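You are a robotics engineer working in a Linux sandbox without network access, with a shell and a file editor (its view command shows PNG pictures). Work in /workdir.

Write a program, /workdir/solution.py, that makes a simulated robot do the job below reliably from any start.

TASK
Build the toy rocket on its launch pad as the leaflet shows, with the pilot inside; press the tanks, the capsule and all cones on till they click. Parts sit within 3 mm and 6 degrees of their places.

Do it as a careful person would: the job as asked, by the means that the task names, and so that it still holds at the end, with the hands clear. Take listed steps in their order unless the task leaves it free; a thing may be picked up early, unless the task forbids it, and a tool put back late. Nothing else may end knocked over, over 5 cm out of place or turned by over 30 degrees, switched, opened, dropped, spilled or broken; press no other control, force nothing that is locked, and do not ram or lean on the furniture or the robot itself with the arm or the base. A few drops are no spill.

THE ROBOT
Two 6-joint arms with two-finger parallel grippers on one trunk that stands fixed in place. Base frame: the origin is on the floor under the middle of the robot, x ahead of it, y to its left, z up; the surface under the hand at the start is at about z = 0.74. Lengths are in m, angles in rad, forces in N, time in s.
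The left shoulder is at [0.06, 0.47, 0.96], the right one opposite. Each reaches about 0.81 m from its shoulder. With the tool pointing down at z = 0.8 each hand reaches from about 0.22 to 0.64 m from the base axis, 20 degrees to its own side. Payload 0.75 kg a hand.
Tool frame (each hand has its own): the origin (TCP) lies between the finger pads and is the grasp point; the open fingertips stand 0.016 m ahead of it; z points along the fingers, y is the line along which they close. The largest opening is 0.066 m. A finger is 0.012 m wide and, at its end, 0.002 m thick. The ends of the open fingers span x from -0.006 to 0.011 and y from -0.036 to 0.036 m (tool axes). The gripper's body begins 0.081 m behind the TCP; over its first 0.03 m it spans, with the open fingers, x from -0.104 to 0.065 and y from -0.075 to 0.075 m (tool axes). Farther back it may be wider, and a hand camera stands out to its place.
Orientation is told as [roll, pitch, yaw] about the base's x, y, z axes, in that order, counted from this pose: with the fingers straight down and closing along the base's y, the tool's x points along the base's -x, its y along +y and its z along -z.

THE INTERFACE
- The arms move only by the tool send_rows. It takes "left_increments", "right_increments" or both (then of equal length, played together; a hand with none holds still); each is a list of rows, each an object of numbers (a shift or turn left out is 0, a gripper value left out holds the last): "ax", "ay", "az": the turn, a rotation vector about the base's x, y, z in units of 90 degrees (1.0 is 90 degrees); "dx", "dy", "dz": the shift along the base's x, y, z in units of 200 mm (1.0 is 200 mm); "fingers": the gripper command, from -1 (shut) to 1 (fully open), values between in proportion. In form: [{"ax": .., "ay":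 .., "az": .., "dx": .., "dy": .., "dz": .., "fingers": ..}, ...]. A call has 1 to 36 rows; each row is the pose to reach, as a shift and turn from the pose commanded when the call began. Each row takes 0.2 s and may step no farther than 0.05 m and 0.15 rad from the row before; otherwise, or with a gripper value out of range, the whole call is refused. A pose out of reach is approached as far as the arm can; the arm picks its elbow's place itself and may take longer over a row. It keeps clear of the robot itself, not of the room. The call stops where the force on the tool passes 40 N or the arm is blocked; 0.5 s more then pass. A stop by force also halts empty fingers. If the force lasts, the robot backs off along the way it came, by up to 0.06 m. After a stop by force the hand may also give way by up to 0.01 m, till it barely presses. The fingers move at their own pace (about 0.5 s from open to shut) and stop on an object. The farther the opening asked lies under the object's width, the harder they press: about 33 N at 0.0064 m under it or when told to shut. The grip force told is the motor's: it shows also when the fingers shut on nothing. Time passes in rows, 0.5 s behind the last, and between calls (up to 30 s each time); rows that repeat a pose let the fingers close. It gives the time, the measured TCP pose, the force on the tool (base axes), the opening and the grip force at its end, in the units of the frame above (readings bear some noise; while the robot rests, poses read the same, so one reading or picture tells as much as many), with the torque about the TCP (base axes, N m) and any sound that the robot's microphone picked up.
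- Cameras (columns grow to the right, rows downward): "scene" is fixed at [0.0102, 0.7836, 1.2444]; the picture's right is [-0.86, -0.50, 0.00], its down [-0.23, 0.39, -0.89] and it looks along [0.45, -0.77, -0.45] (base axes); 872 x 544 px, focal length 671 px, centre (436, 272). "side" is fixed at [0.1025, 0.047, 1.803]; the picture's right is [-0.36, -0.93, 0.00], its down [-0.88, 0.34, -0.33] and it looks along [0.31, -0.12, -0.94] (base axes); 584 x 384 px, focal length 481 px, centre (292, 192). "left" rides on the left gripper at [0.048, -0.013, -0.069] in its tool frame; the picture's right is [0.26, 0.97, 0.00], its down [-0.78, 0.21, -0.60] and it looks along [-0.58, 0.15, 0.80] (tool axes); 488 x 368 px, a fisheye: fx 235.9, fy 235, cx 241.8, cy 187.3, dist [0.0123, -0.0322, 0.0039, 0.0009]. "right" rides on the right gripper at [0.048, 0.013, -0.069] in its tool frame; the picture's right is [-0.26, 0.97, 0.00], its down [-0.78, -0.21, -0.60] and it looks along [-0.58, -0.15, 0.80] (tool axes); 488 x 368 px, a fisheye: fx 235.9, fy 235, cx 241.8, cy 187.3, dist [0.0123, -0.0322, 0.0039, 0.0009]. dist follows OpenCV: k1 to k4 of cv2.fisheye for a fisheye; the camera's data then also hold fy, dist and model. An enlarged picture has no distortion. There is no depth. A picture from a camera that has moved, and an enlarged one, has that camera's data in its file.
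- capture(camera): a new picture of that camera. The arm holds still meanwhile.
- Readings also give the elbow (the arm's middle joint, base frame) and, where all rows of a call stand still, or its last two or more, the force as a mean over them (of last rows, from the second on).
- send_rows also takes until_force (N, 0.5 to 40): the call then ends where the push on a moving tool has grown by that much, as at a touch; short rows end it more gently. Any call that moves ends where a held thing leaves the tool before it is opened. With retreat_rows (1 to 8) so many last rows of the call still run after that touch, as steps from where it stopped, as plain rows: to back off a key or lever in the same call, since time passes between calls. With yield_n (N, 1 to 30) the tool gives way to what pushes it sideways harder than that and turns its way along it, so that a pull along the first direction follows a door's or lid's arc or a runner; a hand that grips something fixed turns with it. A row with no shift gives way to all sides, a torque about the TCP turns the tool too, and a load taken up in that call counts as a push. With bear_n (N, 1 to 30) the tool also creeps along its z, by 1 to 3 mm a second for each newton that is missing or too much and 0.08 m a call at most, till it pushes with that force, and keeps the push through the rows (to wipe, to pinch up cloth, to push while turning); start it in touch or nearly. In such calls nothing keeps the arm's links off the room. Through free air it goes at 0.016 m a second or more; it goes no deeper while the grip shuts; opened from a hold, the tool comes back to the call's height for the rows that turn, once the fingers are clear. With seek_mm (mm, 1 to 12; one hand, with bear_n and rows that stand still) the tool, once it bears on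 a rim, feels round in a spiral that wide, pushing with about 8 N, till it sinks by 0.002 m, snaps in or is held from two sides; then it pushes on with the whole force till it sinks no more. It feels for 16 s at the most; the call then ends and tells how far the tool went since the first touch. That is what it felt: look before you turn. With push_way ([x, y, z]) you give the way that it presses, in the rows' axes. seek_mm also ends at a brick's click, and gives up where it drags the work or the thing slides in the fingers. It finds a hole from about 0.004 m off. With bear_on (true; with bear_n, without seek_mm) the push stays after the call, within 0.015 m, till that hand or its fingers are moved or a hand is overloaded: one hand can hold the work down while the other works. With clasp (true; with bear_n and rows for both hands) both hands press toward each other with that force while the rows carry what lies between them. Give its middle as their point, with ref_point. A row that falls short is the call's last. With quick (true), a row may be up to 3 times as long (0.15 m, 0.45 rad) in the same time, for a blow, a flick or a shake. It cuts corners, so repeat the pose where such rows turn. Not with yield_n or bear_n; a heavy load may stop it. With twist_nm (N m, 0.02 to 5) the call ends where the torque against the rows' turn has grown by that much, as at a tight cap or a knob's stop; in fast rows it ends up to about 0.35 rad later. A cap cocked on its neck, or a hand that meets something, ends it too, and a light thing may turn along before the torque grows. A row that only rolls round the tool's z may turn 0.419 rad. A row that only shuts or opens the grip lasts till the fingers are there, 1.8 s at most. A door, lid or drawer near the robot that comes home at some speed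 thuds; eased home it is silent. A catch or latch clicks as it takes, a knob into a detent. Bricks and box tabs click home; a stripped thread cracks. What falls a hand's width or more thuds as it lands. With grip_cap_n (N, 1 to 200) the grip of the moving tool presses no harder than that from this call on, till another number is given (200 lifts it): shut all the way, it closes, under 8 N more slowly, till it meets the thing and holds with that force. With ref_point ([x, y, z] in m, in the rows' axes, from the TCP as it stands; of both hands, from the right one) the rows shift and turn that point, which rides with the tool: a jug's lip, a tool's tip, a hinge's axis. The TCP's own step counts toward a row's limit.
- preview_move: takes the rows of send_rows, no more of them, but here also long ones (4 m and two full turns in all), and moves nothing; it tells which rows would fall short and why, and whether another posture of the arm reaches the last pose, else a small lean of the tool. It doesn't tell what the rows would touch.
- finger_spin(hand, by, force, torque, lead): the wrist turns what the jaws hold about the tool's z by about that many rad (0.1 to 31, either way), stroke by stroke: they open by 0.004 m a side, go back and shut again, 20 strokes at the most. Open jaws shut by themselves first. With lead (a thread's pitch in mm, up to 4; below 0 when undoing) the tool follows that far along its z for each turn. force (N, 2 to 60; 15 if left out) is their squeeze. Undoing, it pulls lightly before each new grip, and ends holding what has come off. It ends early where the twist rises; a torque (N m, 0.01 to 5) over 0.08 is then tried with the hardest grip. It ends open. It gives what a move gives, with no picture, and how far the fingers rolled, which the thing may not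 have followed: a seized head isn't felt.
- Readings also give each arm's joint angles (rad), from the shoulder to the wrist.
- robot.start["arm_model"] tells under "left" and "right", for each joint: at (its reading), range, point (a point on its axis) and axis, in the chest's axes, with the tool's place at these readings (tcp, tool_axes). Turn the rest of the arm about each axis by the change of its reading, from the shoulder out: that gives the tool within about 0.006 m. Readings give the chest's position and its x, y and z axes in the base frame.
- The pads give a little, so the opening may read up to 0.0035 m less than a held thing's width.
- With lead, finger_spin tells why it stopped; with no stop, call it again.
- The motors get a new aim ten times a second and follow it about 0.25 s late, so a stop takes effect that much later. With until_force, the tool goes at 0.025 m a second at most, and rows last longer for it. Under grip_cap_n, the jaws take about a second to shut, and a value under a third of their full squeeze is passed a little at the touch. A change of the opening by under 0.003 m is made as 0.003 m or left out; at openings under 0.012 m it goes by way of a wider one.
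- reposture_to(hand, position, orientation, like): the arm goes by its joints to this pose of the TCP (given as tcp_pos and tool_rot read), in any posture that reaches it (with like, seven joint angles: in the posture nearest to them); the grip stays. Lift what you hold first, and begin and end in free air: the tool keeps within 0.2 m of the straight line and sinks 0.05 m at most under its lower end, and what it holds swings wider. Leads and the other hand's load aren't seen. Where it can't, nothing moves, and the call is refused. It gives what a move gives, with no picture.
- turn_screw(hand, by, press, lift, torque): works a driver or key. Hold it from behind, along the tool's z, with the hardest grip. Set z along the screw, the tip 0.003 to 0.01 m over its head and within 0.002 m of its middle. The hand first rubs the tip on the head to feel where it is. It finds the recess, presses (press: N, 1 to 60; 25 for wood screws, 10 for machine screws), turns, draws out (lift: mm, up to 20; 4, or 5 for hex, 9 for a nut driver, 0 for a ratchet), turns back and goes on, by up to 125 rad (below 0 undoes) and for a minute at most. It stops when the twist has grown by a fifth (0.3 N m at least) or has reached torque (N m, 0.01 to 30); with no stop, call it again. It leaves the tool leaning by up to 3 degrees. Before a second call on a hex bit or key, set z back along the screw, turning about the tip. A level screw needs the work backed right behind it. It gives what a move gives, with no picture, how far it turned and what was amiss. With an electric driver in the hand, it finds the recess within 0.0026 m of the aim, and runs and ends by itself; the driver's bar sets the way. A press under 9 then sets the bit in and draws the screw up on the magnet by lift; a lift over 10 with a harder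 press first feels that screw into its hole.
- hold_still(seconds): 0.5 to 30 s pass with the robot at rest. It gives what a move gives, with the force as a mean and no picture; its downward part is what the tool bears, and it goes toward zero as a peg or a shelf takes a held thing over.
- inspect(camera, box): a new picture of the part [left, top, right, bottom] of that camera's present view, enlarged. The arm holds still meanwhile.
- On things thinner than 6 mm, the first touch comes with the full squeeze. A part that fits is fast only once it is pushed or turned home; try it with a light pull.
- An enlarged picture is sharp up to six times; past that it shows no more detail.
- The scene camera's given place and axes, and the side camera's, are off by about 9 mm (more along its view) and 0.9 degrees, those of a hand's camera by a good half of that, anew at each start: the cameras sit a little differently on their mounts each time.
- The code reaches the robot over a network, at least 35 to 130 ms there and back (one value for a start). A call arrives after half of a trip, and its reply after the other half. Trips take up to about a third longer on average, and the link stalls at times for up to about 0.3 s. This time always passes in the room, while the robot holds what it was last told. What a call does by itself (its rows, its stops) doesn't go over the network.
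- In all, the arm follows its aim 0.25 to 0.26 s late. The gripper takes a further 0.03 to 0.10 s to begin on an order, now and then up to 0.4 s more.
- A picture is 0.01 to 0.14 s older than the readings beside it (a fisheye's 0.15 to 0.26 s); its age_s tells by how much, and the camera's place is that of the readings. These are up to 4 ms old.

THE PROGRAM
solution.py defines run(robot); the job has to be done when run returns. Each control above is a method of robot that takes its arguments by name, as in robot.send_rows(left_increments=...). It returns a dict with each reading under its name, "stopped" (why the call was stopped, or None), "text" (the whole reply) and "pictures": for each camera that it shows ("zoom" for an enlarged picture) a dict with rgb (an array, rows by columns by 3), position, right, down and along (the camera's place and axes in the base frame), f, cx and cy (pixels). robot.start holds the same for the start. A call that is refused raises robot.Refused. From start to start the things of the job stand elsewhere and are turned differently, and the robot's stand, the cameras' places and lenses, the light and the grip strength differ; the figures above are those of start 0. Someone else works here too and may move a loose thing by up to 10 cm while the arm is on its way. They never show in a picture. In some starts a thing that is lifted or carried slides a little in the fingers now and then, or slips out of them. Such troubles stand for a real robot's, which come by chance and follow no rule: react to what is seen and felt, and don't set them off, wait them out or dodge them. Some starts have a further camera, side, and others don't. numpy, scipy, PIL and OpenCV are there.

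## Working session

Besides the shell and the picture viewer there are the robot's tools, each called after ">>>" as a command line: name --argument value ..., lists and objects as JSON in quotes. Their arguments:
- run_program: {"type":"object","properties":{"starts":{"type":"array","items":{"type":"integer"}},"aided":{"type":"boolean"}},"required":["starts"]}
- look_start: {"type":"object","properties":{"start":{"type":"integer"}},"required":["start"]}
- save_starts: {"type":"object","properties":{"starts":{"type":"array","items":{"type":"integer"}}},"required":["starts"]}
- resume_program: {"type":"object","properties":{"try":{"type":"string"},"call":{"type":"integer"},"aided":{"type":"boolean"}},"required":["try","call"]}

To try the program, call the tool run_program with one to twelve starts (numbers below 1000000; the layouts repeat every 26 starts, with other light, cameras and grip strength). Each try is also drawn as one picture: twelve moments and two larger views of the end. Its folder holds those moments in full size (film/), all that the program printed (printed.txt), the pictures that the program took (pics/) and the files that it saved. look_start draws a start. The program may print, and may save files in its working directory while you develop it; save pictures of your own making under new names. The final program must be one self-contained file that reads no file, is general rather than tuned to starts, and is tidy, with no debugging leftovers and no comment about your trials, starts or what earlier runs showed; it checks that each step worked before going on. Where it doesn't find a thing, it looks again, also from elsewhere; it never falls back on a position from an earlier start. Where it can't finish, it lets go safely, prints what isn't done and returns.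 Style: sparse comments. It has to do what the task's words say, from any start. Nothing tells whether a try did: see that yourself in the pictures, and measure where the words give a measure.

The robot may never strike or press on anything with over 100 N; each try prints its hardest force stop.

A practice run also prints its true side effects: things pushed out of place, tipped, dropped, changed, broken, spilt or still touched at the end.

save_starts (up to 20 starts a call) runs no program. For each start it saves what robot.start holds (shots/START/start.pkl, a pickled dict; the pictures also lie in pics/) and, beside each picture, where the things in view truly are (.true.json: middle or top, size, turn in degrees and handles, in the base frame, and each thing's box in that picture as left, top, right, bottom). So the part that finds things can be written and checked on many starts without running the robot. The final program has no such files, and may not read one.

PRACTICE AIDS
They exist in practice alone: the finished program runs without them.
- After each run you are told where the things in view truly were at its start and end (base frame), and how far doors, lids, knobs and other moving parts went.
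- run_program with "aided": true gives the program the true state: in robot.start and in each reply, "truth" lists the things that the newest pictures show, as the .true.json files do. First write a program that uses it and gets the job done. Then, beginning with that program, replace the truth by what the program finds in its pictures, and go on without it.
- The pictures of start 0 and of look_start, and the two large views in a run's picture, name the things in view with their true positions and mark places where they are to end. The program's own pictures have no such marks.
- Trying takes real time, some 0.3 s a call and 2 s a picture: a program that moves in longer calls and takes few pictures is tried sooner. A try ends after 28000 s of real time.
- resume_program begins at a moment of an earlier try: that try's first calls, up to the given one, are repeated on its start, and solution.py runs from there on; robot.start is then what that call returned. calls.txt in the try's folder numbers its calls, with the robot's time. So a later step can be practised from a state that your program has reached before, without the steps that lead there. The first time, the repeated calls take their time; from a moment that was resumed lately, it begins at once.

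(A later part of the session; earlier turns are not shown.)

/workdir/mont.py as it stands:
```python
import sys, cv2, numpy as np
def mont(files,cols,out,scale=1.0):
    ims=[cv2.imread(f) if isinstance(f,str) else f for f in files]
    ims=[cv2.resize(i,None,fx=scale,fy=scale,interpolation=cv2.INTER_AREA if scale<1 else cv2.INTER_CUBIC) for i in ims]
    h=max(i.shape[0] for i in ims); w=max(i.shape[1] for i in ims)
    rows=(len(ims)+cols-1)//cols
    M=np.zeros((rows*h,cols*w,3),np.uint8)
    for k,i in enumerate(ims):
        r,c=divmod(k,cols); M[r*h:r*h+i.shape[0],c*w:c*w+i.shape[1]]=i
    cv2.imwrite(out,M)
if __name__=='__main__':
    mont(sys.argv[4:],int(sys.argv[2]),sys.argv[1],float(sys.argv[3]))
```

>>> run_program --starts '[5,6,9,11,19,22,25,110]'

```text
start 5: the program ran to its end; ended at 324 s after 163 calls; force stops 0; side effects: none; picture: runs/036_start5/film.png
truly, at the start (base frame, m): launch pad middle [0.619, 0.086, 0.768], turned -101.0 degrees; engine bell middle [0.632, 0.504, 0.755], turned 160.0 degrees; tail section middle [0.468, 0.365, 0.773], turned -90.0 degrees; rocket fin middle [0.465, -0.144, 0.777], turned -90.0 degrees; rocket fin middle [0.465, -0.264, 0.777], turned -90.0 degrees; rocket fin middle [0.517, -0.145, 0.777], turned -90.0 degrees; rocket fin middle [0.517, -0.265, 0.777], turned -90.0 degrees; side booster middle [0.646, -0.107, 0.805], turned -90.0 degrees; side booster middle [0.645, -0.307, 0.805], turned -90.0 degrees; booster yoke middle [0.603, -0.206, 0.763], turned -90.0 degrees; toy pilot middle [0.631, 0.374, 0.762], turned -16.0 degrees; fuel tank middle [0.468, 0.277, 0.774], turned -90.0 degrees; booster cone middle [0.429, -0.362, 0.755], turned 36.0 degrees; booster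 cone middle [0.533, -0.35, 0.759], turned -86.0 degrees; oxygen tank middle [0.461, 0.509, 0.766], turned 122.0 degrees; adapter cone middle [0.552, 0.365, 0.761], turned -90.0 degrees
truly, at the end (base frame, m): launch pad middle [0.619, 0.086, 0.768], turned -101.0 degrees; engine bell middle [0.632, 0.504, 0.755], turned 160.0 degrees; tail section middle [0.468, 0.365, 0.773], turned -90.0 degrees; rocket fin middle [0.465, -0.144, 0.777], turned -90.0 degrees; rocket fin middle [0.465, -0.264, 0.777], turned -90.0 degrees; rocket fin middle [0.517, -0.145, 0.777], turned -90.0 degrees; rocket fin middle [0.517, -0.265, 0.777], turned -90.0 degrees; side booster middle [0.646, -0.107, 0.805], turned -90.0 degrees; side booster middle [0.645, -0.307, 0.805], turned -90.0 degrees; booster yoke middle [0.603, -0.206, 0.763], turned -90.0 degrees; toy pilot middle [0.631, 0.374, 0.762], turned -16.0 degrees; fuel tank middle [0.468, 0.277, 0.774], turned -90.0 degrees; booster cone middle [0.429, -0.362, 0.755], turned 36.0 degrees; booster cone middle [0.533, -0.35, 0.759], turned -86.0 degrees; oxygen tank middle [0.461, 0.509, 0.766], turned 122.0 degrees; adapter cone middle [0.552, 0.365, 0.761], turned -90.0 degrees
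ALL DONE

start 6: the program ran to its end; ended at 155 s after 78 calls; force stops 0; side effects: none; picture: runs/036_start6/film.png
truly, at the start (base frame, m): launch pad middle [0.556, 0.002, 0.768], turned -111.0 degrees; engine bell middle [0.6, 0.367, 0.756], turned 103.0 degrees; tail section middle [0.399, 0.321, 0.773], turned 170.0 degrees; rocket fin middle [0.406, -0.25, 0.777], turned -88.0 degrees; rocket fin middle [0.411, -0.37, 0.777], turned -88.0 degrees; rocket fin middle [0.458, -0.248, 0.777], turned -88.0 degrees; rocket fin middle [0.463, -0.368, 0.777], turned -88.0 degrees; side booster middle [0.584, -0.204, 0.805], turned -88.0 degrees; side booster middle [0.593, -0.404, 0.805], turned -88.0 degrees; booster yoke middle [0.546, -0.306, 0.763], turned -88.0 degrees; toy pilot middle [0.58, 0.286, 0.762], turned 129.0 degrees; fuel tank middle [0.418, 0.177, 0.774], turned -90.0 degrees; booster cone middle [0.518, -0.207, 0.761], turned -88.0 degrees; booster cone middle [0.502, -0.44, 0.761], turned -159.0 degrees; oxygen tank middle [0.462, 0.413, 0.765], turned 70.0 degrees; adapter cone middle [0.518, 0.32, 0.761], turned -74.0 degrees
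truly, at the end (base frame, m): launch pad middle [0.556, 0.002, 0.768], turned -111.0 degrees; engine bell middle [0.6, 0.367, 0.756], turned 103.0 degrees; tail section middle [0.399, 0.321, 0.773], turned 170.0 degrees; rocket fin middle [0.406, -0.25, 0.777], turned -88.0 degrees; rocket fin middle [0.411, -0.37, 0.777], turned -88.0 degrees; rocket fin middle [0.458, -0.248, 0.777], turned -88.0 degrees; rocket fin middle [0.463, -0.368, 0.777], turned -88.0 degrees; side booster middle [0.584, -0.204, 0.805], turned -88.0 degrees; side booster middle [0.593, -0.404, 0.805], turned -88.0 degrees; booster yoke middle [0.546, -0.306, 0.763], turned -88.0 degrees; toy pilot middle [0.58, 0.286, 0.762], turned 129.0 degrees; fuel tank middle [0.418, 0.177, 0.774], turned -90.0 degrees; booster cone middle [0.518, -0.207, 0.761], turned -88.0 degrees; booster cone middle [0.502, -0.44, 0.761], turned -159.0 degrees; oxygen tank middle [0.513, 0.497, 0.761], turned 66.0 degrees; adapter cone middle [0.518, 0.32, 0.761], turned -74.0 degrees
41, in sight
    raise Trouble(f"the {part.kind.name} is not where it was")
vis.Trouble: the oxygen is not where it was

start 9: the program ran to its end; ended at 280 s after 156 calls; force stops 0; side effects: none; picture: runs/036_start9/film.png
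truly, at the start (base frame, m): launch pad middle [0.545, -0.036, 0.768], turned -103.0 degrees; engine bell middle [0.61, 0.412, 0.754], turned 67.0 degrees; tail section middle [0.434, 0.235, 0.773], turned -78.0 degrees; rocket fin middle [0.432, -0.256, 0.777], turned -85.0 degrees; rocket fin middle [0.442, -0.376, 0.777], turned -85.0 degrees; rocket fin middle [0.484, -0.252, 0.777], turned -85.0 degrees; rocket fin middle [0.494, -0.372, 0.777], turned -85.0 degrees; side booster middle [0.609, -0.203, 0.805], turned -85.0 degrees; side booster middle [0.625, -0.403, 0.805], turned -85.0 degrees; booster yoke middle [0.575, -0.307, 0.763], turned -85.0 degrees; toy pilot middle [0.615, 0.307, 0.762], turned -84.0 degrees; fuel tank middle [0.452, 0.149, 0.774], turned -78.0 degrees; booster cone middle [0.543, -0.209, 0.761], turned -85.0 degrees; booster cone middle [0.548, -0.393, 0.761], turned 162.0 degrees; oxygen tank middle [0.363, 0.301, 0.766], turned -80.0 degrees; adapter cone middle [0.516, 0.253, 0.761], turned -78.0 degrees
truly, at the end (base frame, m): launch pad middle [0.545, -0.036, 0.768], turned -103.0 degrees; engine bell middle [0.61, 0.412, 0.754], turned 67.0 degrees; tail section middle [0.434, 0.235, 0.773], turned -78.0 degrees; rocket fin middle [0.432, -0.256, 0.777], turned -85.0 degrees; rocket fin middle [0.442, -0.376, 0.777], turned -85.0 degrees; rocket fin middle [0.484, -0.252, 0.777], turned -85.0 degrees; rocket fin middle [0.494, -0.372, 0.777], turned -85.0 degrees; side booster middle [0.609, -0.203, 0.805], turned -85.0 degrees; side booster middle [0.625, -0.403, 0.805], turned -85.0 degrees; booster yoke middle [0.575, -0.307, 0.763], turned -85.0 degrees; toy pilot middle [0.615, 0.307, 0.762], turned -84.0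 degrees; fuel tank middle [0.452, 0.149, 0.774], turned -78.0 degrees; booster cone middle [0.543, -0.209, 0.761], turned -85.0 degrees; booster cone middle [0.548, -0.393, 0.761], turned 162.0 degrees; oxygen tank middle [0.362, 0.301, 0.766], turned -78.0 degrees; adapter cone middle [0.516, 0.253, 0.761], turned -78.0 degrees
ALL DONE

start 11: the program ran to its end; ended at 359 s after 186 calls; force stops 0; side effects: none; picture: runs/036_start11/film.png
truly, at the start (base frame, m): launch pad middle [0.369, -0.041, 0.768], turned -108.0 degrees; engine bell middle [0.519, 0.317, 0.756], turned -115.0 degrees; tail section middle [0.318, 0.215, 0.773], turned -90.0 degrees; rocket fin middle [0.321, -0.324, 0.777], turned -99.0 degrees; rocket fin middle [0.302, -0.442, 0.777], turned -99.0 degrees; rocket fin middle [0.372, -0.332, 0.777], turned -99.0 degrees; rocket fin middle [0.353, -0.45, 0.777], turned -99.0 degrees; side booster middle [0.505, -0.314, 0.805], turned -99.0 degrees; side booster middle [0.473, -0.512, 0.805], turned -99.0 degrees; booster yoke middle [0.447, -0.406, 0.763], turned -99.0 degrees; toy pilot middle [0.465, 0.237, 0.762], turned -111.0 degrees; fuel tank middle [0.318, 0.127, 0.774], turned -90.0 degrees; booster cone middle [0.27, -0.49, 0.761], turned 137.0 degrees; booster cone middle [0.345, -0.507, 0.761], turned 126.0 degrees; oxygen tank middle [0.426, 0.361, 0.765], turned 169.0 degrees; adapter cone middle [0.402, 0.215, 0.761], turned -90.0 degrees
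truly, at the end (base frame, m): launch pad middle [0.369, -0.041, 0.768], turned -108.0 degrees; engine bell middle [0.519, 0.317, 0.756], turned -115.0 degrees; tail section middle [0.318, 0.215, 0.773], turned -90.0 degrees; rocket fin middle [0.321, -0.324, 0.777], turned -99.0 degrees; rocket fin middle [0.302, -0.442, 0.777], turned -99.0 degrees; rocket fin middle [0.372, -0.332, 0.777], turned -99.0 degrees; rocket fin middle [0.353, -0.45, 0.777], turned -99.0 degrees; side booster middle [0.505, -0.314, 0.805], turned -99.0 degrees; side booster middle [0.473, -0.512, 0.805], turned -99.0 degrees; booster yoke middle [0.447, -0.406, 0.763], turned -99.0 degrees; toy pilot middle [0.465, 0.237, 0.762], turned -111.0 degrees; fuel tank middle [0.318, 0.127, 0.774], turned -90.0 degrees; booster cone middle [0.27, -0.49, 0.761], turned 137.0 degrees; booster cone middle [0.345, -0.507, 0.761], turned 126.0 degrees; oxygen tank middle [0.426, 0.361, 0.765], turned 169.0 degrees; adapter cone middle [0.402, 0.215, 0.761], turned -90.0 degrees
ALL DONE

start 19: the program ran to its end; ended at 282 s after 158 calls; force stops 0; side effects: none; picture: runs/036_start19/film.png
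truly, at the start (base frame, m): launch pad middle [0.574, -0.033, 0.768], turned -90.0 degrees; engine bell middle [0.374, 0.369, 0.756], turned -32.0 degrees; tail section middle [0.411, 0.266, 0.773], turned -91.0 degrees; rocket fin middle [0.412, -0.253, 0.777], turned -90.0 degrees; rocket fin middle [0.412, -0.373, 0.777], turned -90.0 degrees; rocket fin middle [0.464, -0.253, 0.777], turned -90.0 degrees; rocket fin middle [0.464, -0.373, 0.777], turned -90.0 degrees; side booster middle [0.592, -0.215, 0.805], turned -90.0 degrees; side booster middle [0.592, -0.415, 0.805], turned -90.0 degrees; booster yoke middle [0.55, -0.315, 0.763], turned -90.0 degrees; toy pilot middle [0.548, 0.171, 0.762], turned 168.0 degrees; fuel tank middle [0.408, 0.178, 0.774], turned -91.0 degrees; booster cone middle [0.353, -0.298, 0.755], turned 7.0 degrees; booster cone middle [0.643, -0.419, 0.758], turned -105.0 degrees; oxygen tank middle [0.542, 0.402, 0.766], turned -169.0 degrees; adapter cone middle [0.495, 0.264, 0.761], turned -91.0 degrees
truly, at the end (base frame, m): launch pad middle [0.574, -0.033, 0.768], turned -90.0 degrees; engine bell middle [0.374, 0.369, 0.756], turned -32.0 degrees; tail section middle [0.411, 0.266, 0.773], turned -91.0 degrees; rocket fin middle [0.412, -0.253, 0.777], turned -90.0 degrees; rocket fin middle [0.412, -0.373, 0.777], turned -90.0 degrees; rocket fin middle [0.464, -0.253, 0.777], turned -90.0 degrees; rocket fin middle [0.464, -0.373, 0.777], turned -90.0 degrees; side booster middle [0.592, -0.215, 0.805], turned -90.0 degrees; side booster middle [0.592, -0.415, 0.805], turned -90.0 degrees; booster yoke middle [0.55, -0.315, 0.763], turned -90.0 degrees; toy pilot middle [0.548, 0.171, 0.762], turned 168.0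 degrees; fuel tank middle [0.408, 0.178, 0.774], turned -91.0 degrees; booster cone middle [0.353, -0.298, 0.755], turned 7.0 degrees; booster cone middle [0.643, -0.419, 0.758], turned -105.0 degrees; oxygen tank middle [0.542, 0.402, 0.766], turned -169.0 degrees; adapter cone middle [0.495, 0.264, 0.761], turned -91.0 degrees
ALL DONE

start 22: the program ran to its end; ended at 287 s after 161 calls; force stops 0; side effects: none; picture: runs/036_start22/film.png
truly, at the start (base frame, m): launch pad middle [0.545, -0.049, 0.768], turned -111.0 degrees; engine bell middle [0.608, 0.411, 0.754], turned 74.0 degrees; tail section middle [0.474, 0.311, 0.773], turned 100.0 degrees; rocket fin middle [0.46, -0.257, 0.777], turned -89.0 degrees; rocket fin middle [0.461, -0.377, 0.777], turned -89.0 degrees; rocket fin middle [0.512, -0.257, 0.777], turned -89.0 degrees; rocket fin middle [0.513, -0.377, 0.777], turned -89.0 degrees; side booster middle [0.639, -0.217, 0.805], turned -89.0 degrees; side booster middle [0.641, -0.417, 0.805], turned -89.0 degrees; booster yoke middle [0.598, -0.317, 0.763], turned -89.0 degrees; toy pilot middle [0.635, 0.31, 0.762], turned -91.0 degrees; fuel tank middle [0.466, 0.182, 0.774], turned -91.0 degrees; booster cone middle [0.573, -0.218, 0.761], turned -89.0 degrees; booster cone middle [0.437, -0.433, 0.761], turned -157.0 degrees; oxygen tank middle [0.69, 0.347, 0.766], turned 78.0 degrees; adapter cone middle [0.565, 0.307, 0.761], turned 41.0 degrees
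truly, at the end (base frame, m): launch pad middle [0.545, -0.049, 0.768], turned -111.0 degrees; engine bell middle [0.608, 0.411, 0.754], turned 74.0 degrees; tail section middle [0.474, 0.311, 0.773], turned 100.0 degrees; rocket fin middle [0.46, -0.257, 0.777], turned -89.0 degrees; rocket fin middle [0.461, -0.377, 0.777], turned -89.0 degrees; rocket fin middle [0.512, -0.257, 0.777], turned -89.0 degrees; rocket fin middle [0.513, -0.377, 0.777], turned -89.0 degrees; side booster middle [0.639, -0.217, 0.805], turned -89.0 degrees; side booster middle [0.641, -0.417, 0.805], turned -89.0 degrees; booster yoke middle [0.598, -0.317, 0.763], turned -89.0 degrees; toy pilot middle [0.635, 0.31, 0.762], turned -91.0 degrees; fuel tank middle [0.466, 0.182, 0.774], turned -91.0 degrees; booster cone middle [0.573, -0.218, 0.761], turned -89.0 degrees; booster cone middle [0.437, -0.433, 0.761], turned -157.0 degrees; oxygen tank middle [0.69, 0.347, 0.766], turned 78.0 degrees; adapter cone middle [0.565, 0.307, 0.761], turned 41.0 degrees
ALL DONE

start 25: the program ran to its end; ended at 267 s after 158 calls; force stops 0; side effects: none; picture: runs/036_start25/film.png
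truly, at the start (base frame, m): launch pad middle [0.573, 0.097, 0.768], turned -53.0 degrees; engine bell middle [0.454, 0.5, 0.756], turned 158.0 degrees; tail section middle [0.486, 0.415, 0.773], turned -98.0 degrees; rocket fin middle [0.465, -0.112, 0.777], turned -88.0 degrees; rocket fin middle [0.469, -0.232, 0.777], turned -88.0 degrees; rocket fin middle [0.517, -0.11, 0.777], turned -88.0 degrees; rocket fin middle [0.521, -0.23, 0.777], turned -88.0 degrees; side booster middle [0.644, -0.068, 0.805], turned -88.0 degrees; side booster middle [0.65, -0.268, 0.805], turned -88.0 degrees; booster yoke middle [0.605, -0.169, 0.763], turned -88.0 degrees; toy pilot middle [0.626, 0.437, 0.762], turned 154.0 degrees; fuel tank middle [0.474, 0.328, 0.774], turned -98.0 degrees; booster cone middle [0.626, -0.315, 0.758], turned -4.0 degrees; booster cone middle [0.467, -0.306, 0.761], turned -176.0 degrees; oxygen tank middle [0.604, 0.549, 0.765], turned -167.0 degrees; adapter cone middle [0.569, 0.404, 0.761], turned -98.0 degrees
truly, at the end (base frame, m): launch pad middle [0.573, 0.097, 0.768], turned -53.0 degrees; engine bell middle [0.454, 0.5, 0.756], turned 158.0 degrees; tail section middle [0.486, 0.415, 0.773], turned -98.0 degrees; rocket fin middle [0.465, -0.112, 0.777], turned -88.0 degrees; rocket fin middle [0.469, -0.232, 0.777], turned -88.0 degrees; rocket fin middle [0.517, -0.11, 0.777], turned -88.0 degrees; rocket fin middle [0.521, -0.23, 0.777], turned -88.0 degrees; side booster middle [0.644, -0.068, 0.805], turned -88.0 degrees; side booster middle [0.65, -0.268, 0.805], turned -89.0 degrees; booster yoke middle [0.605, -0.169, 0.763], turned -88.0 degrees; toy pilot middle [0.626, 0.437, 0.762], turned 154.0 degrees;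 fuel tank middle [0.474, 0.328, 0.774], turned -98.0 degrees; booster cone middle [0.626, -0.315, 0.758], turned -4.0 degrees; booster cone middle [0.467, -0.306, 0.761], turned -176.0 degrees; oxygen tank middle [0.604, 0.549, 0.765], turned -167.0 degrees; adapter cone middle [0.569, 0.404, 0.761], turned -98.0 degrees
ALL DONE

start 110: the program ran to its end; ended at 151 s after 78 calls; force stops 0; side effects: none; picture: runs/036_start110/film.png
truly, at the start (base frame, m): launch pad middle [0.556, 0.002, 0.768], turned -111.0 degrees; engine bell middle [0.6, 0.367, 0.756], turned 103.0 degrees; tail section middle [0.399, 0.321, 0.773], turned 170.0 degrees; rocket fin middle [0.406, -0.25, 0.777], turned -88.0 degrees; rocket fin middle [0.411, -0.37, 0.777], turned -88.0 degrees; rocket fin middle [0.458, -0.248, 0.777], turned -88.0 degrees; rocket fin middle [0.463, -0.368, 0.777], turned -88.0 degrees; side booster middle [0.584, -0.204, 0.805], turned -88.0 degrees; side booster middle [0.593, -0.404, 0.805], turned -88.0 degrees; booster yoke middle [0.546, -0.306, 0.763], turned -88.0 degrees; toy pilot middle [0.58, 0.286, 0.762], turned 129.0 degrees; fuel tank middle [0.418, 0.177, 0.774], turned -90.0 degrees; booster cone middle [0.518, -0.207, 0.761], turned -88.0 degrees; booster cone middle [0.502, -0.44, 0.761], turned -159.0 degrees; oxygen tank middle [0.462, 0.413, 0.765], turned 70.0 degrees; adapter cone middle [0.518, 0.32, 0.761], turned -74.0 degrees
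truly, at the end (base frame, m): launch pad middle [0.556, 0.002, 0.768], turned -111.0 degrees; engine bell middle [0.6, 0.367, 0.756], turned 103.0 degrees; tail section middle [0.399, 0.321, 0.773], turned 170.0 degrees; rocket fin middle [0.406, -0.25, 0.777], turned -88.0 degrees; rocket fin middle [0.411, -0.37, 0.777], turned -88.0 degrees; rocket fin middle [0.458, -0.248, 0.777], turned -88.0 degrees; rocket fin middle [0.463, -0.368, 0.777], turned -88.0 degrees; side booster middle [0.584, -0.204, 0.805], turned -88.0 degrees; side booster middle [0.593, -0.404, 0.805], turned -88.0 degrees; booster yoke middle [0.546, -0.306, 0.763], turned -88.0 degrees; toy pilot middle [0.58, 0.286, 0.762], turned 129.0 degrees; fuel tank middle [0.418, 0.177, 0.774], turned -90.0 degrees; booster cone middle [0.518, -0.207, 0.761], turned -88.0 degrees; booster cone middle [0.502, -0.44, 0.761], turned -159.0 degrees; oxygen tank middle [0.424, 0.493, 0.761], turned 76.0 degrees; adapter cone middle [0.518, 0.32, 0.761], turned -74.0 degrees
41, in sight
    raise Trouble(f"the {part.kind.name} is not where it was")
vis.Trouble: the oxygen is not where it was
```

```bash
cd /workdir; cp dev/solution_035.py solution.py; for s in 6 110; do echo == $s; grep -v "^  File\|^    [a-z]" runs/036_start$s/log.txt | tail -22; done; for s in 5 9 11 19 22 25; do echo == $s; grep -h "RESULT\|sunk" runs/036_start$s/log.txt | paste -sd' ' | sed 's/RESULT/\n/g' | sed 's/  */ /g'; done; ls runs/036_start6/ov runs/036_start110/ov
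```

```text
== 6
RESULT new tail lean 0 closing 0.01 moved [-0.3 -0.2  0.9 -0.  -0.   0. ]
     sight fuel 0.80 [-0.8 -0.4  2.2  0.1 -0.2 -0. ]
     sight fuel 0.80 [ 0.1  0.2 -0.3  0.  -0.   0. ]
     over [ 0.2 -0.5 -1.1]
     sight fuel 0.79 [-0.2  0.   0.6 -0.  -0.  -0. ]
     sunk [-0.2 -1.5  0.7] 0.0
RESULT new fuel lean 0 closing 0.00 moved [-0.1  0.2  0.3  0.  -0.1  0. ]
     sight adapter 0.73 [-0.6 -0.9  1.4  0.4 -0.4 -0. ]
     sight adapter 0.67 [ 0.1  0.1  0.  -0.1  0.1  0. ]
     sight adapter 0.67 [-0.1  0.3  0.3 -0.  -0.  -0. ]
     over [-0.7  0.1  0.6]
     sight adapter 0.71 [-0.1 -0.2  0.1 -0.  -0.  -0. ]
     sunk [ 0.1 -1.1  1.8] 0.0
RESULT new adapter lean 0 closing 0.00 moved [-0.2  0.   0.4 -0.  -0.1 -0. ]
     sight oxygen 0.05 [ 3.6 -9.   2.8  0.  -0.2  0. ]
Traceback (most recent call last):
vis.Trouble: the oxygen is not where it was

== 110
     sight fuel 0.79 [ 0.3 -0.9  1.6  0.2  0.   0. ]
     sight fuel 0.80 [-0.2 -0.4  0.2 -0.1 -0.   0. ]
     over [ 0.2  0.4 -0.3]
     sight fuel 0.80 [0.2 0.1 0.1 0.1 0.  0. ]
     sunk [-0.5  0.  -0.3] -0.0
RESULT new fuel lean 0 closing -0.00 moved [-0.1 -0.2  0.3 -0.  -0.   0. ]
     sight adapter 0.70 [ 0.9 -0.7  0.8  0.3  0.1  0. ]
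     sight adapter 0.69 [ 0.1  0.   0.6 -0.  -0.1 -0. ]
     over [ 1.  -0.2  2.1]
     sight adapter 0.68 [-0.1 -0.1  0.2 -0.  -0.1 -0. ]
     over [-0.1  1.3 -1.4]
     sight adapter 0.73 [ 0.  -0.2 -0.1  0.   0.   0. ]
     sunk [ 0.9  0.8 -0.6] -0.0
RESULT new adapter lean 0 closing -0.00 moved [-0.  -0.3  0.6 -0.1 -0.1 -0. ]
     sight oxygen 0.08 [  6.9 -12.4   0.1  -0.2   0.2  -0. ]
Traceback (most recent call last):
vis.Trouble: the oxygen is not where it was

== 5
 sunk [-0.1 -1.7 -0.8] -0.0 
 new yoke lean 0 closing -0.00 moved [-0.1 0.3 0.6 -0. -0. 0. ] sunk [-1.1 -0.5 1.2] 0.01 
 new tail lean 1 closing 0.01 moved [-0.3 0.2 0.7 0.1 0.1 -0.1] sunk [-2. -2. 1.2] 0.0 
 new fuel lean 0 closing 0.00 moved [-0.2 0.3 0.6 0. -0. 0. ] sunk [1.6 1.1 1.6] 0.0 
 new adapter lean 1 closing 0.00 moved [ 0.2 -0.1 1.1 -0. -0.1 0. ] sunk [1.2 0.5 1.2] -0.05 
 new oxygen lean 11 closing -0.05 moved [ 0.3 0.1 0.8 -0.1 -0.1 0. ] sunk [1.7 0.2 0.6] 0.0 
 new oxygen lean 12 closing 0.00 moved [ 0.3 0.1 0.7 -0. -0.1 0. ] sunk [-1.4 1. 0.5] -0.17 
 new oxygen lean 11 closing -0.17 moved [-0.1 0.3 0.6 0.2 0. 0. ] sunk [0.8 0.3 0.3] 0.06 
 new oxygen lean 12 closing 0.06 moved [ 0. 0.1 0.6 0. -0.1 0. ] sunk [-1. 0.4 0.3] -0.13 
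 new oxygen lean 11 closing -0.13 moved [-0.4 0.1 0.3 0.2 -0. 0. ] 
 old oxygen lean 11 closing -0.05 moved [ 0.3 0.6 0.9 -0.1 -0.1 0. ] 
 old oxygen lean 12 closing 0.01 moved [ 0.5 0.1 0.8 -0. -0.1 0. ] 
 old oxygen lean 11 closing -0.17 moved [-0.2 -0.1 0.4 0.1 -0. 0. ] 
 old oxygen lean 11 closing -0.13 moved [-0.4 0.3 0.5 0.1 0. -0. ] 
 old oxygen lean 12 closing 0.06 moved [ 0.4 -0. 0.5 -0. -0. 0. ]
== 9
 sunk [ 0.8 -0.5 0.8] 0.01 
 new yoke lean 1 closing 0.01 moved [ 0.1 0.2 0.6 -0.1 -0.8 0.1] sunk [-1.3 -0.6 0.2] 0.0 
 new tail lean 0 closing 0.00 moved [ 0. 0.1 -0.1 0. -0. 0.1] sunk [-0.6 -2. -0. ] -0.0 
 new fuel lean 0 closing -0.00 moved [ 0.4 -0.1 -0. 0. -0. -0. ] sunk [ 0.8 -2.5 1.6] 0.01 
 new adapter lean 0 closing 0.01 moved [-0.1 0.2 0.3 -0.1 0. -0. ] sunk [-1.2 -1.6 1.5] 0.12 
 new oxygen lean 12 closing 0.12 moved [-0.1 0.5 0.3 0. -0.2 0. ] sunk [-0.5 -0.3 0.5] 0.02 
 new oxygen lean 12 closing 0.02 moved [-0.2 0.1 0.9 0. -0. 0. ] sunk [-0.9 0.5 0.1] 0.07 
 new oxygen lean 12 closing 0.07 moved [-0.2 0.4 0.2 0. -0.1 0. ] sunk [-1.2 1.3 0.7] -0.04 
 new oxygen lean 12 closing -0.04 moved [ 0.1 0.2 0.3 -0. -0. -0. ] sunk [1.2 3.6 0.6] -0.11 
 new oxygen lean 12 closing -0.11 moved [-0.1 0.1 0.3 -0.1 -0.1 -0. ] 
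 old oxygen lean 12 closing 0.12 moved [-0.2 0.3 0.2 0.1 -0. 0. ] 
 old oxygen lean 11 closing 0.02 moved [-0.4 0.1 -0.1 0. 0. 0. ] 
 old oxygen lean 11 closing 0.07 moved [-0.1 0.1 0.3 0. -0.1 0. ] 
 old oxygen lean 11 closing -0.03 moved [-0.3 0.3 -0.5 0. -0. 0. ] 
 old oxygen lean 12 closing -0.11 moved [-0.1 0. 0.2 -0. 0. -0. ]
== 11
 sunk [ 0.1 0.4 -0.2] -0.0 
 new yoke lean 0 closing -0.00 moved [-0.8 0.1 -0.7 -0.1 -0. 0.1] sunk [-1.1 -1.5 0.7] 0.0 
 new tail lean 0 closing 0.00 moved [-0. 0. -0.1 0. 0. 0. ] sunk [-0. -2.7 0.6] 0.0 
 new fuel lean 0 closing 0.00 moved [-0.3 0.7 -1.1 0. 0.1 -0. ] sunk [ 0.5 -1.2 1.7] 0.0 
 new adapter lean 0 closing 0.00 moved [ 0. 0.2 0.3 -0.2 0. -0. ] sunk [1.6 3.3 0.7] -0.1 
 new oxygen lean 10 closing -0.10 moved [ 0.3 -0.3 0.8 -0. -0.1 0. ] sunk [ 0. -0. 0.1] 0.08 
 new oxygen lean 11 closing 0.08 moved [-0.5 0. 0.1 0. -0. 0. ] sunk [0.6 1.2 1.3] -0.01 
 new oxygen lean 10 closing -0.01 moved [-0.1 0.2 0.4 -0. 0. -0. ] sunk [-0.6 -0. -0.2] -0.08 
 new oxygen lean 11 closing -0.08 moved [-0.1 0.2 0.1 -0.1 -0.1 0. ] sunk [-1. -0.1 1.1] -0.04 
 new oxygen lean 11 closing -0.04 moved [-0.2 0.3 0.2 -0. -0.1 0. ] 
 old oxygen lean 10 closing -0.10 moved [-0.2 0.2 0. -0. -0. 0. ] 
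 old oxygen lean 10 closing -0.01 moved [ 0.2 0.1 0. 0. -0.1 0. ] 
 old oxygen lean 10 closing -0.08 moved [-0.2 0.1 0.2 -0. -0.1 0. ] 
 old oxygen lean 10 closing 0.08 moved [ 0. 0.2 0.1 0. -0.1 0. ] 
 old oxygen lean 10 closing -0.04 moved [-0.1 0.3 0. -0. -0.1 0. ]
== 19
 sunk [ 0.5 -0.4 -0.1] -0.01 
 new yoke lean 1 closing -0.01 moved [-0.5 0.2 0.4 0. -0.1 0. ] sunk [-0.1 0.4 1.4] 0.0 
 new tail lean 0 closing 0.00 moved [-0.1 0. 0.7 0. -0.2 0.2] sunk [-0.5 0.1 1.8] 0.0 
 new fuel lean 0 closing 0.00 moved [-0.1 0. 0.8 0. -0.1 0. ] sunk [-0.3 -0.1 1.5] 0.0 
 new adapter lean 0 closing 0.00 moved [-0.1 0.2 0.8 -0.1 0. -0. ] sunk [2.1 3.6 1.4] -0.16 
 new oxygen lean 13 closing -0.16 moved [-0.2 0. 0.7 -0.2 -0.1 0. ] sunk [1.6 1.8 0.7] -0.11 
 new oxygen lean 13 closing -0.11 moved [-0. 0.1 0.6 -0.1 -0.1 0. ] sunk [ 0. -0.1 1.6] -0.2 
 new oxygen lean 13 closing -0.20 moved [-0.3 -0.1 -0.1 -0. 0. -0. ] sunk [ 0.5 0.6 -0.4] -0.16 
 new oxygen lean 13 closing -0.16 moved [-0.6 -0.2 -0.2 -0. 0.1 -0. ] sunk [-0.1 2.1 1.6] -0.06 
 new oxygen lean 13 closing -0.06 moved [-0.2 -0.1 0.5 -0.1 -0.1 0. ] 
 old oxygen lean 13 closing -0.16 moved [-0.2 -0.1 0.7 -0.1 -0.1 0. ] 
 old oxygen lean 13 closing -0.11 moved [-0.1 -0.2 0.7 -0.1 -0.1 0. ] 
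 old oxygen lean 13 closing -0.20 moved [-0.1 0.1 0.5 -0. 0. -0. ] 
 old oxygen lean 13 closing -0.16 moved [-0.2 0.3 0.3 0. 0. -0. ] 
 old oxygen lean 13 closing -0.12 moved [-0.1 -0.2 0.6 -0.1 -0. 0. ]
== 22
 sunk [-0.1 0.9 0.9] 0.01 
 new yoke lean 0 closing 0.01 moved [ 0.4 0.2 0.2 -0.1 0. 0. ] sunk [-0.5 -1.1 1.3] 0.0 
 new tail lean 0 closing 0.00 moved [-0.1 -0.1 0. -0.2 0.1 0. ] sunk [-0.3 -0.5 0.2] -0.0 
 new fuel lean 0 closing -0.00 moved [-0.3 -0. 0.1 -0. 0. -0. ] sunk [ 0.5 -1.2 0.4] -0.0 
 new adapter lean 0 closing -0.00 moved [ 0.7 0.4 1.9 -0. -0.3 0. ] sunk [ 1.3 -1.1 -0.5] 0.01 
 new oxygen lean 12 closing 0.01 moved [ 0.1 -0.5 -0.2 0. -0. -0. ] sunk [ 2.3 -1.4 -0.7] 0.07 
 new oxygen lean 11 closing 0.07 moved [ 0.1 0.1 -0.3 -0. -0.1 -0. ] sunk [ 2.6 -0. 0.1] 0.01 
 new oxygen lean 12 closing 0.01 moved [ 0.1 -0.3 0.1 -0. 0. 0. ] sunk [ 3.5 -1.1 -0.3] 0.07 
 new oxygen lean 11 closing 0.07 moved [ 0. -0. -0.1 0. -0. -0. ] sunk [ 3.1 -0.3 0.6] 0.07 
 new oxygen lean 12 closing 0.07 moved [ 0.2 -0.4 -0. 0. -0. -0. ] 
 old oxygen lean 12 closing 0.01 moved [-0. -0.2 -0.3 0. 0.1 -0. ] 
 old oxygen lean 11 closing 0.07 moved [ 0.2 -0.4 0.3 0. -0. -0. ] 
 old oxygen lean 12 closing 0.01 moved [-0. -0.3 -0. 0. 0. -0. ] 
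 old oxygen lean 11 closing 0.07 moved [ 0.4 -0.1 -0. 0. -0.1 -0. ] 
 old oxygen lean 12 closing 0.07 moved [ 0.7 -0.5 0.4 -0. -0. 0. ]
== 25
 sunk [3.8 1. 0.6] 0.01 
 new yoke lean 0 closing 0.01 moved [ 0.2 -0.1 0.6 -0. 0. -0.2] sunk [ 1.5 -1.1 -0. ] 0.0 
 new tail lean 0 closing 0.00 moved [-0.1 0.1 0.2 -0. -0. 0. ] sunk [-0.4 0.7 0.4] 0.0 
 new fuel lean 0 closing 0.00 moved [-0.6 -0.1 0.4 0. 0. -0. ] sunk [ 0.9 -0. -0.3] -0.01 
 new adapter lean 0 closing -0.01 moved [-0.1 -0.2 0.5 0.2 -0. -0. ] sunk [ 0. 1. -0.1] -0.13 
 new oxygen lean 10 closing -0.13 moved [-0.1 -0.2 0.3 0. -0. 0. ] sunk [ 0.6 -0.1 0.1] -0.15 
 new oxygen lean 10 closing -0.15 moved [ 0.1 0. 0.6 0. -0.1 0. ] sunk [ 0.6 1.1 -0.3] -0.1 
 new oxygen lean 10 closing -0.10 moved [ 0.1 -0.3 0.3 -0. -0.1 0. ] sunk [0.3 0.4 1.2] -0.16 
 new oxygen lean 10 closing -0.16 moved [ 0.3 0.2 0.8 0.1 -0.1 0. ] sunk [-0.2 -0.1 -0.3] -0.16 
 new oxygen lean 10 closing -0.16 moved [-0.4 -0.3 0.1 0. -0. 0. ] 
 old oxygen lean 10 closing -0.13 moved [ 0.4 -0.5 0.3 -0. -0.1 0. ] 
 old oxygen lean 10 closing -0.15 moved [ 0.6 0.3 1.2 0. -0.2 0. ] 
 old oxygen lean 10 closing -0.10 moved [ 0.1 0. 0.1 -0. -0.1 0. ] 
 old oxygen lean 10 closing -0.16 moved [-0.2 -0.3 0.5 0. -0. 0. ] 
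 old oxygen lean 9 closing -0.16 moved [-0.3 -0.2 -0.2 -0. -0. 0. ]
runs/036_start110/ov:
0033.jpg
0033.pkl
0036.jpg
0036.pkl
0038.jpg
0038.pkl
0041.jpg
0041.pkl
0045.jpg
0045.pkl
0047.jpg
0047.pkl
0053.jpg
0053.pkl
0056.jpg
0056.pkl
0058.jpg
0058.pkl
0064.jpg
0064.pkl
0067.jpg
0067.pkl
0069.jpg
0069.pkl
0071.jpg
0071.pkl
0075.jpg
0075.pkl
0078.jpg
0078.pkl

runs/036_start6/ov:
0033.jpg
0033.pkl
0036.jpg
0036.pkl
0038.jpg
0038.pkl
0041.jpg
0041.pkl
0045.jpg
0045.pkl
0047.jpg
0047.pkl
0053.jpg
0053.pkl
0056.jpg
0056.pkl
0058.jpg
0058.pkl
0064.jpg
0064.pkl
0067.jpg
0067.pkl
0069.jpg
0069.pkl
0071.jpg
0071.pkl
0075.jpg
0075.pkl
0078.jpg
0078.pkl
```

```bash
cd /workdir; ls runs/036_start110/film runs/035_start110/film; ls runs/036_start110/pics | tail -4; P=runs/036_start110; Q=runs/036_start6; python mont.py v/a.png 3 0.55 $P/ov/0078.jpg $Q/ov/0078.jpg $(ls $P/film/* | sed -n '10p;11p;12p') $(ls $Q/film/* | sed -n '12p'); tail -12 $P/calls.txt; grep -l "oxygen is not where" runs/*/log.txt runs/*/printed.txt; for r in 026_start6 029_start32 033_start6 034_start6; do echo $r; grep -n "oxygen\|Trouble" runs/$r/log.txt | cut -c1-160 | tail -8; done
```

```text
runs/035_start110/film:
00_0s.png
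01_27s.png
02_104s.png
03_133s.png
04_173s.png
05_252s.png
06_324s.png
07_453s.png
08_559s.png
09_694s.png
10_964s.png
11_1045s.png

runs/036_start110/film:
00_0s.png
01_11s.png
02_22s.png
03_33s.png
04_43s.png
05_89s.png
06_98s.png
07_112s.png
08_120s.png
09_136s.png
10_143s.png
11_151s.png
090_zoom.json
090_zoom.png
093_zoom.json
093_zoom.png
67 135.7 s inspect
68 138.1 s send_rows
69 138.2 s inspect
70 140.4 s send_rows
71 140.5 s inspect
72 141.9 s send_rows
73 143.2 s send_rows
74 144.3 s send_rows
75 144.4 s inspect
76 146.6 s send_rows
77 150.7 s send_rows
78 150.8 s inspect
runs/028_start20/log.txt
runs/033_start8/log.txt
runs/036_start110/log.txt
runs/036_start6/log.txt
runs/035_start110/printed.txt
runs/036_start110/printed.txt
runs/036_start6/printed.txt
026_start6
19:Trouble: the fingers did not close on the pad.
154:Trouble: the fingers did not close on the booster.
214:     sight oxygen 0.79 [-0.6 -4.9  1.3 -9.5 -0.1 -0. ]
215:     sight oxygen 0.73 [-0.7  1.4 -0.5  0.1 -0.   0. ]
216:     sight oxygen 0.75 [-0.2  0.2  0.7 -0.  -0.   0. ]
217:     sight oxygen 0.75 [-0.4 -0.4  0.  -0.   0.  -0. ]
218:     sight oxygen 0.74 [ 0.2 -0.   0.3  0.   0.  -0. ]
230:== oxygen call 485 cpu 94 wall 1103 mem 308
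029_start32
2:[('bell', [603, 366]), ('tail', [403, 320]), ('fuel', [422, 175]), ('oxygen', [466, 415]), ('adapter', [521, 319]), ('capsule', [506, 176]), ('pilot', [584, 2
17:Trouble: the bell is not where it was.
238:     sight oxygen 0.71 [-0.2 -6.1  2.7 -8.5 -0.4 -0. ]
239:     sight oxygen 0.74 [-0.6  2.4 -0.4 -0.7  0.2 -0. ]
240:     sight oxygen 0.75 [ 0.  -0.1  0.3 -0.  -0.1  0. ]
252:== oxygen call 504 cpu 139 wall 1224 mem 314
033_start6
151:Trouble: the booster is not where it was.
156:Trouble: the booster is not where it was.
161:Trouble: the booster is not where it was.
164:Trouble: the booster is not where it was.
167:Trouble: no booster is in sight.
170:Trouble: the booster is not where it was.
194:    raise Trouble(f"the {part.kind.name} is not where it was")
195:vis.Trouble: the booster is not where it was
034_start6
155:Trouble: dropped on purpose.
235:     sight oxygen 0.73 [-1.2 -4.1  2.2 -9.3 -0.2  1.1]
236:     sight oxygen 0.73 [ 0.1  0.1 -0.4  0.   0.  -0. ]
237:     sight oxygen 0.75 [-0.3 -0.2  0.2 -0.  -0.1  0. ]
238:     sight oxygen 0.74 [ 0.1  0.2  0.3 -0.  -0.   0. ]
252:== oxygen call 505 cpu 170 wall 1516 mem 285
290:Trouble: dropped on purpose.
293:Trouble: the pilot lies otherwise than it seemed.
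```

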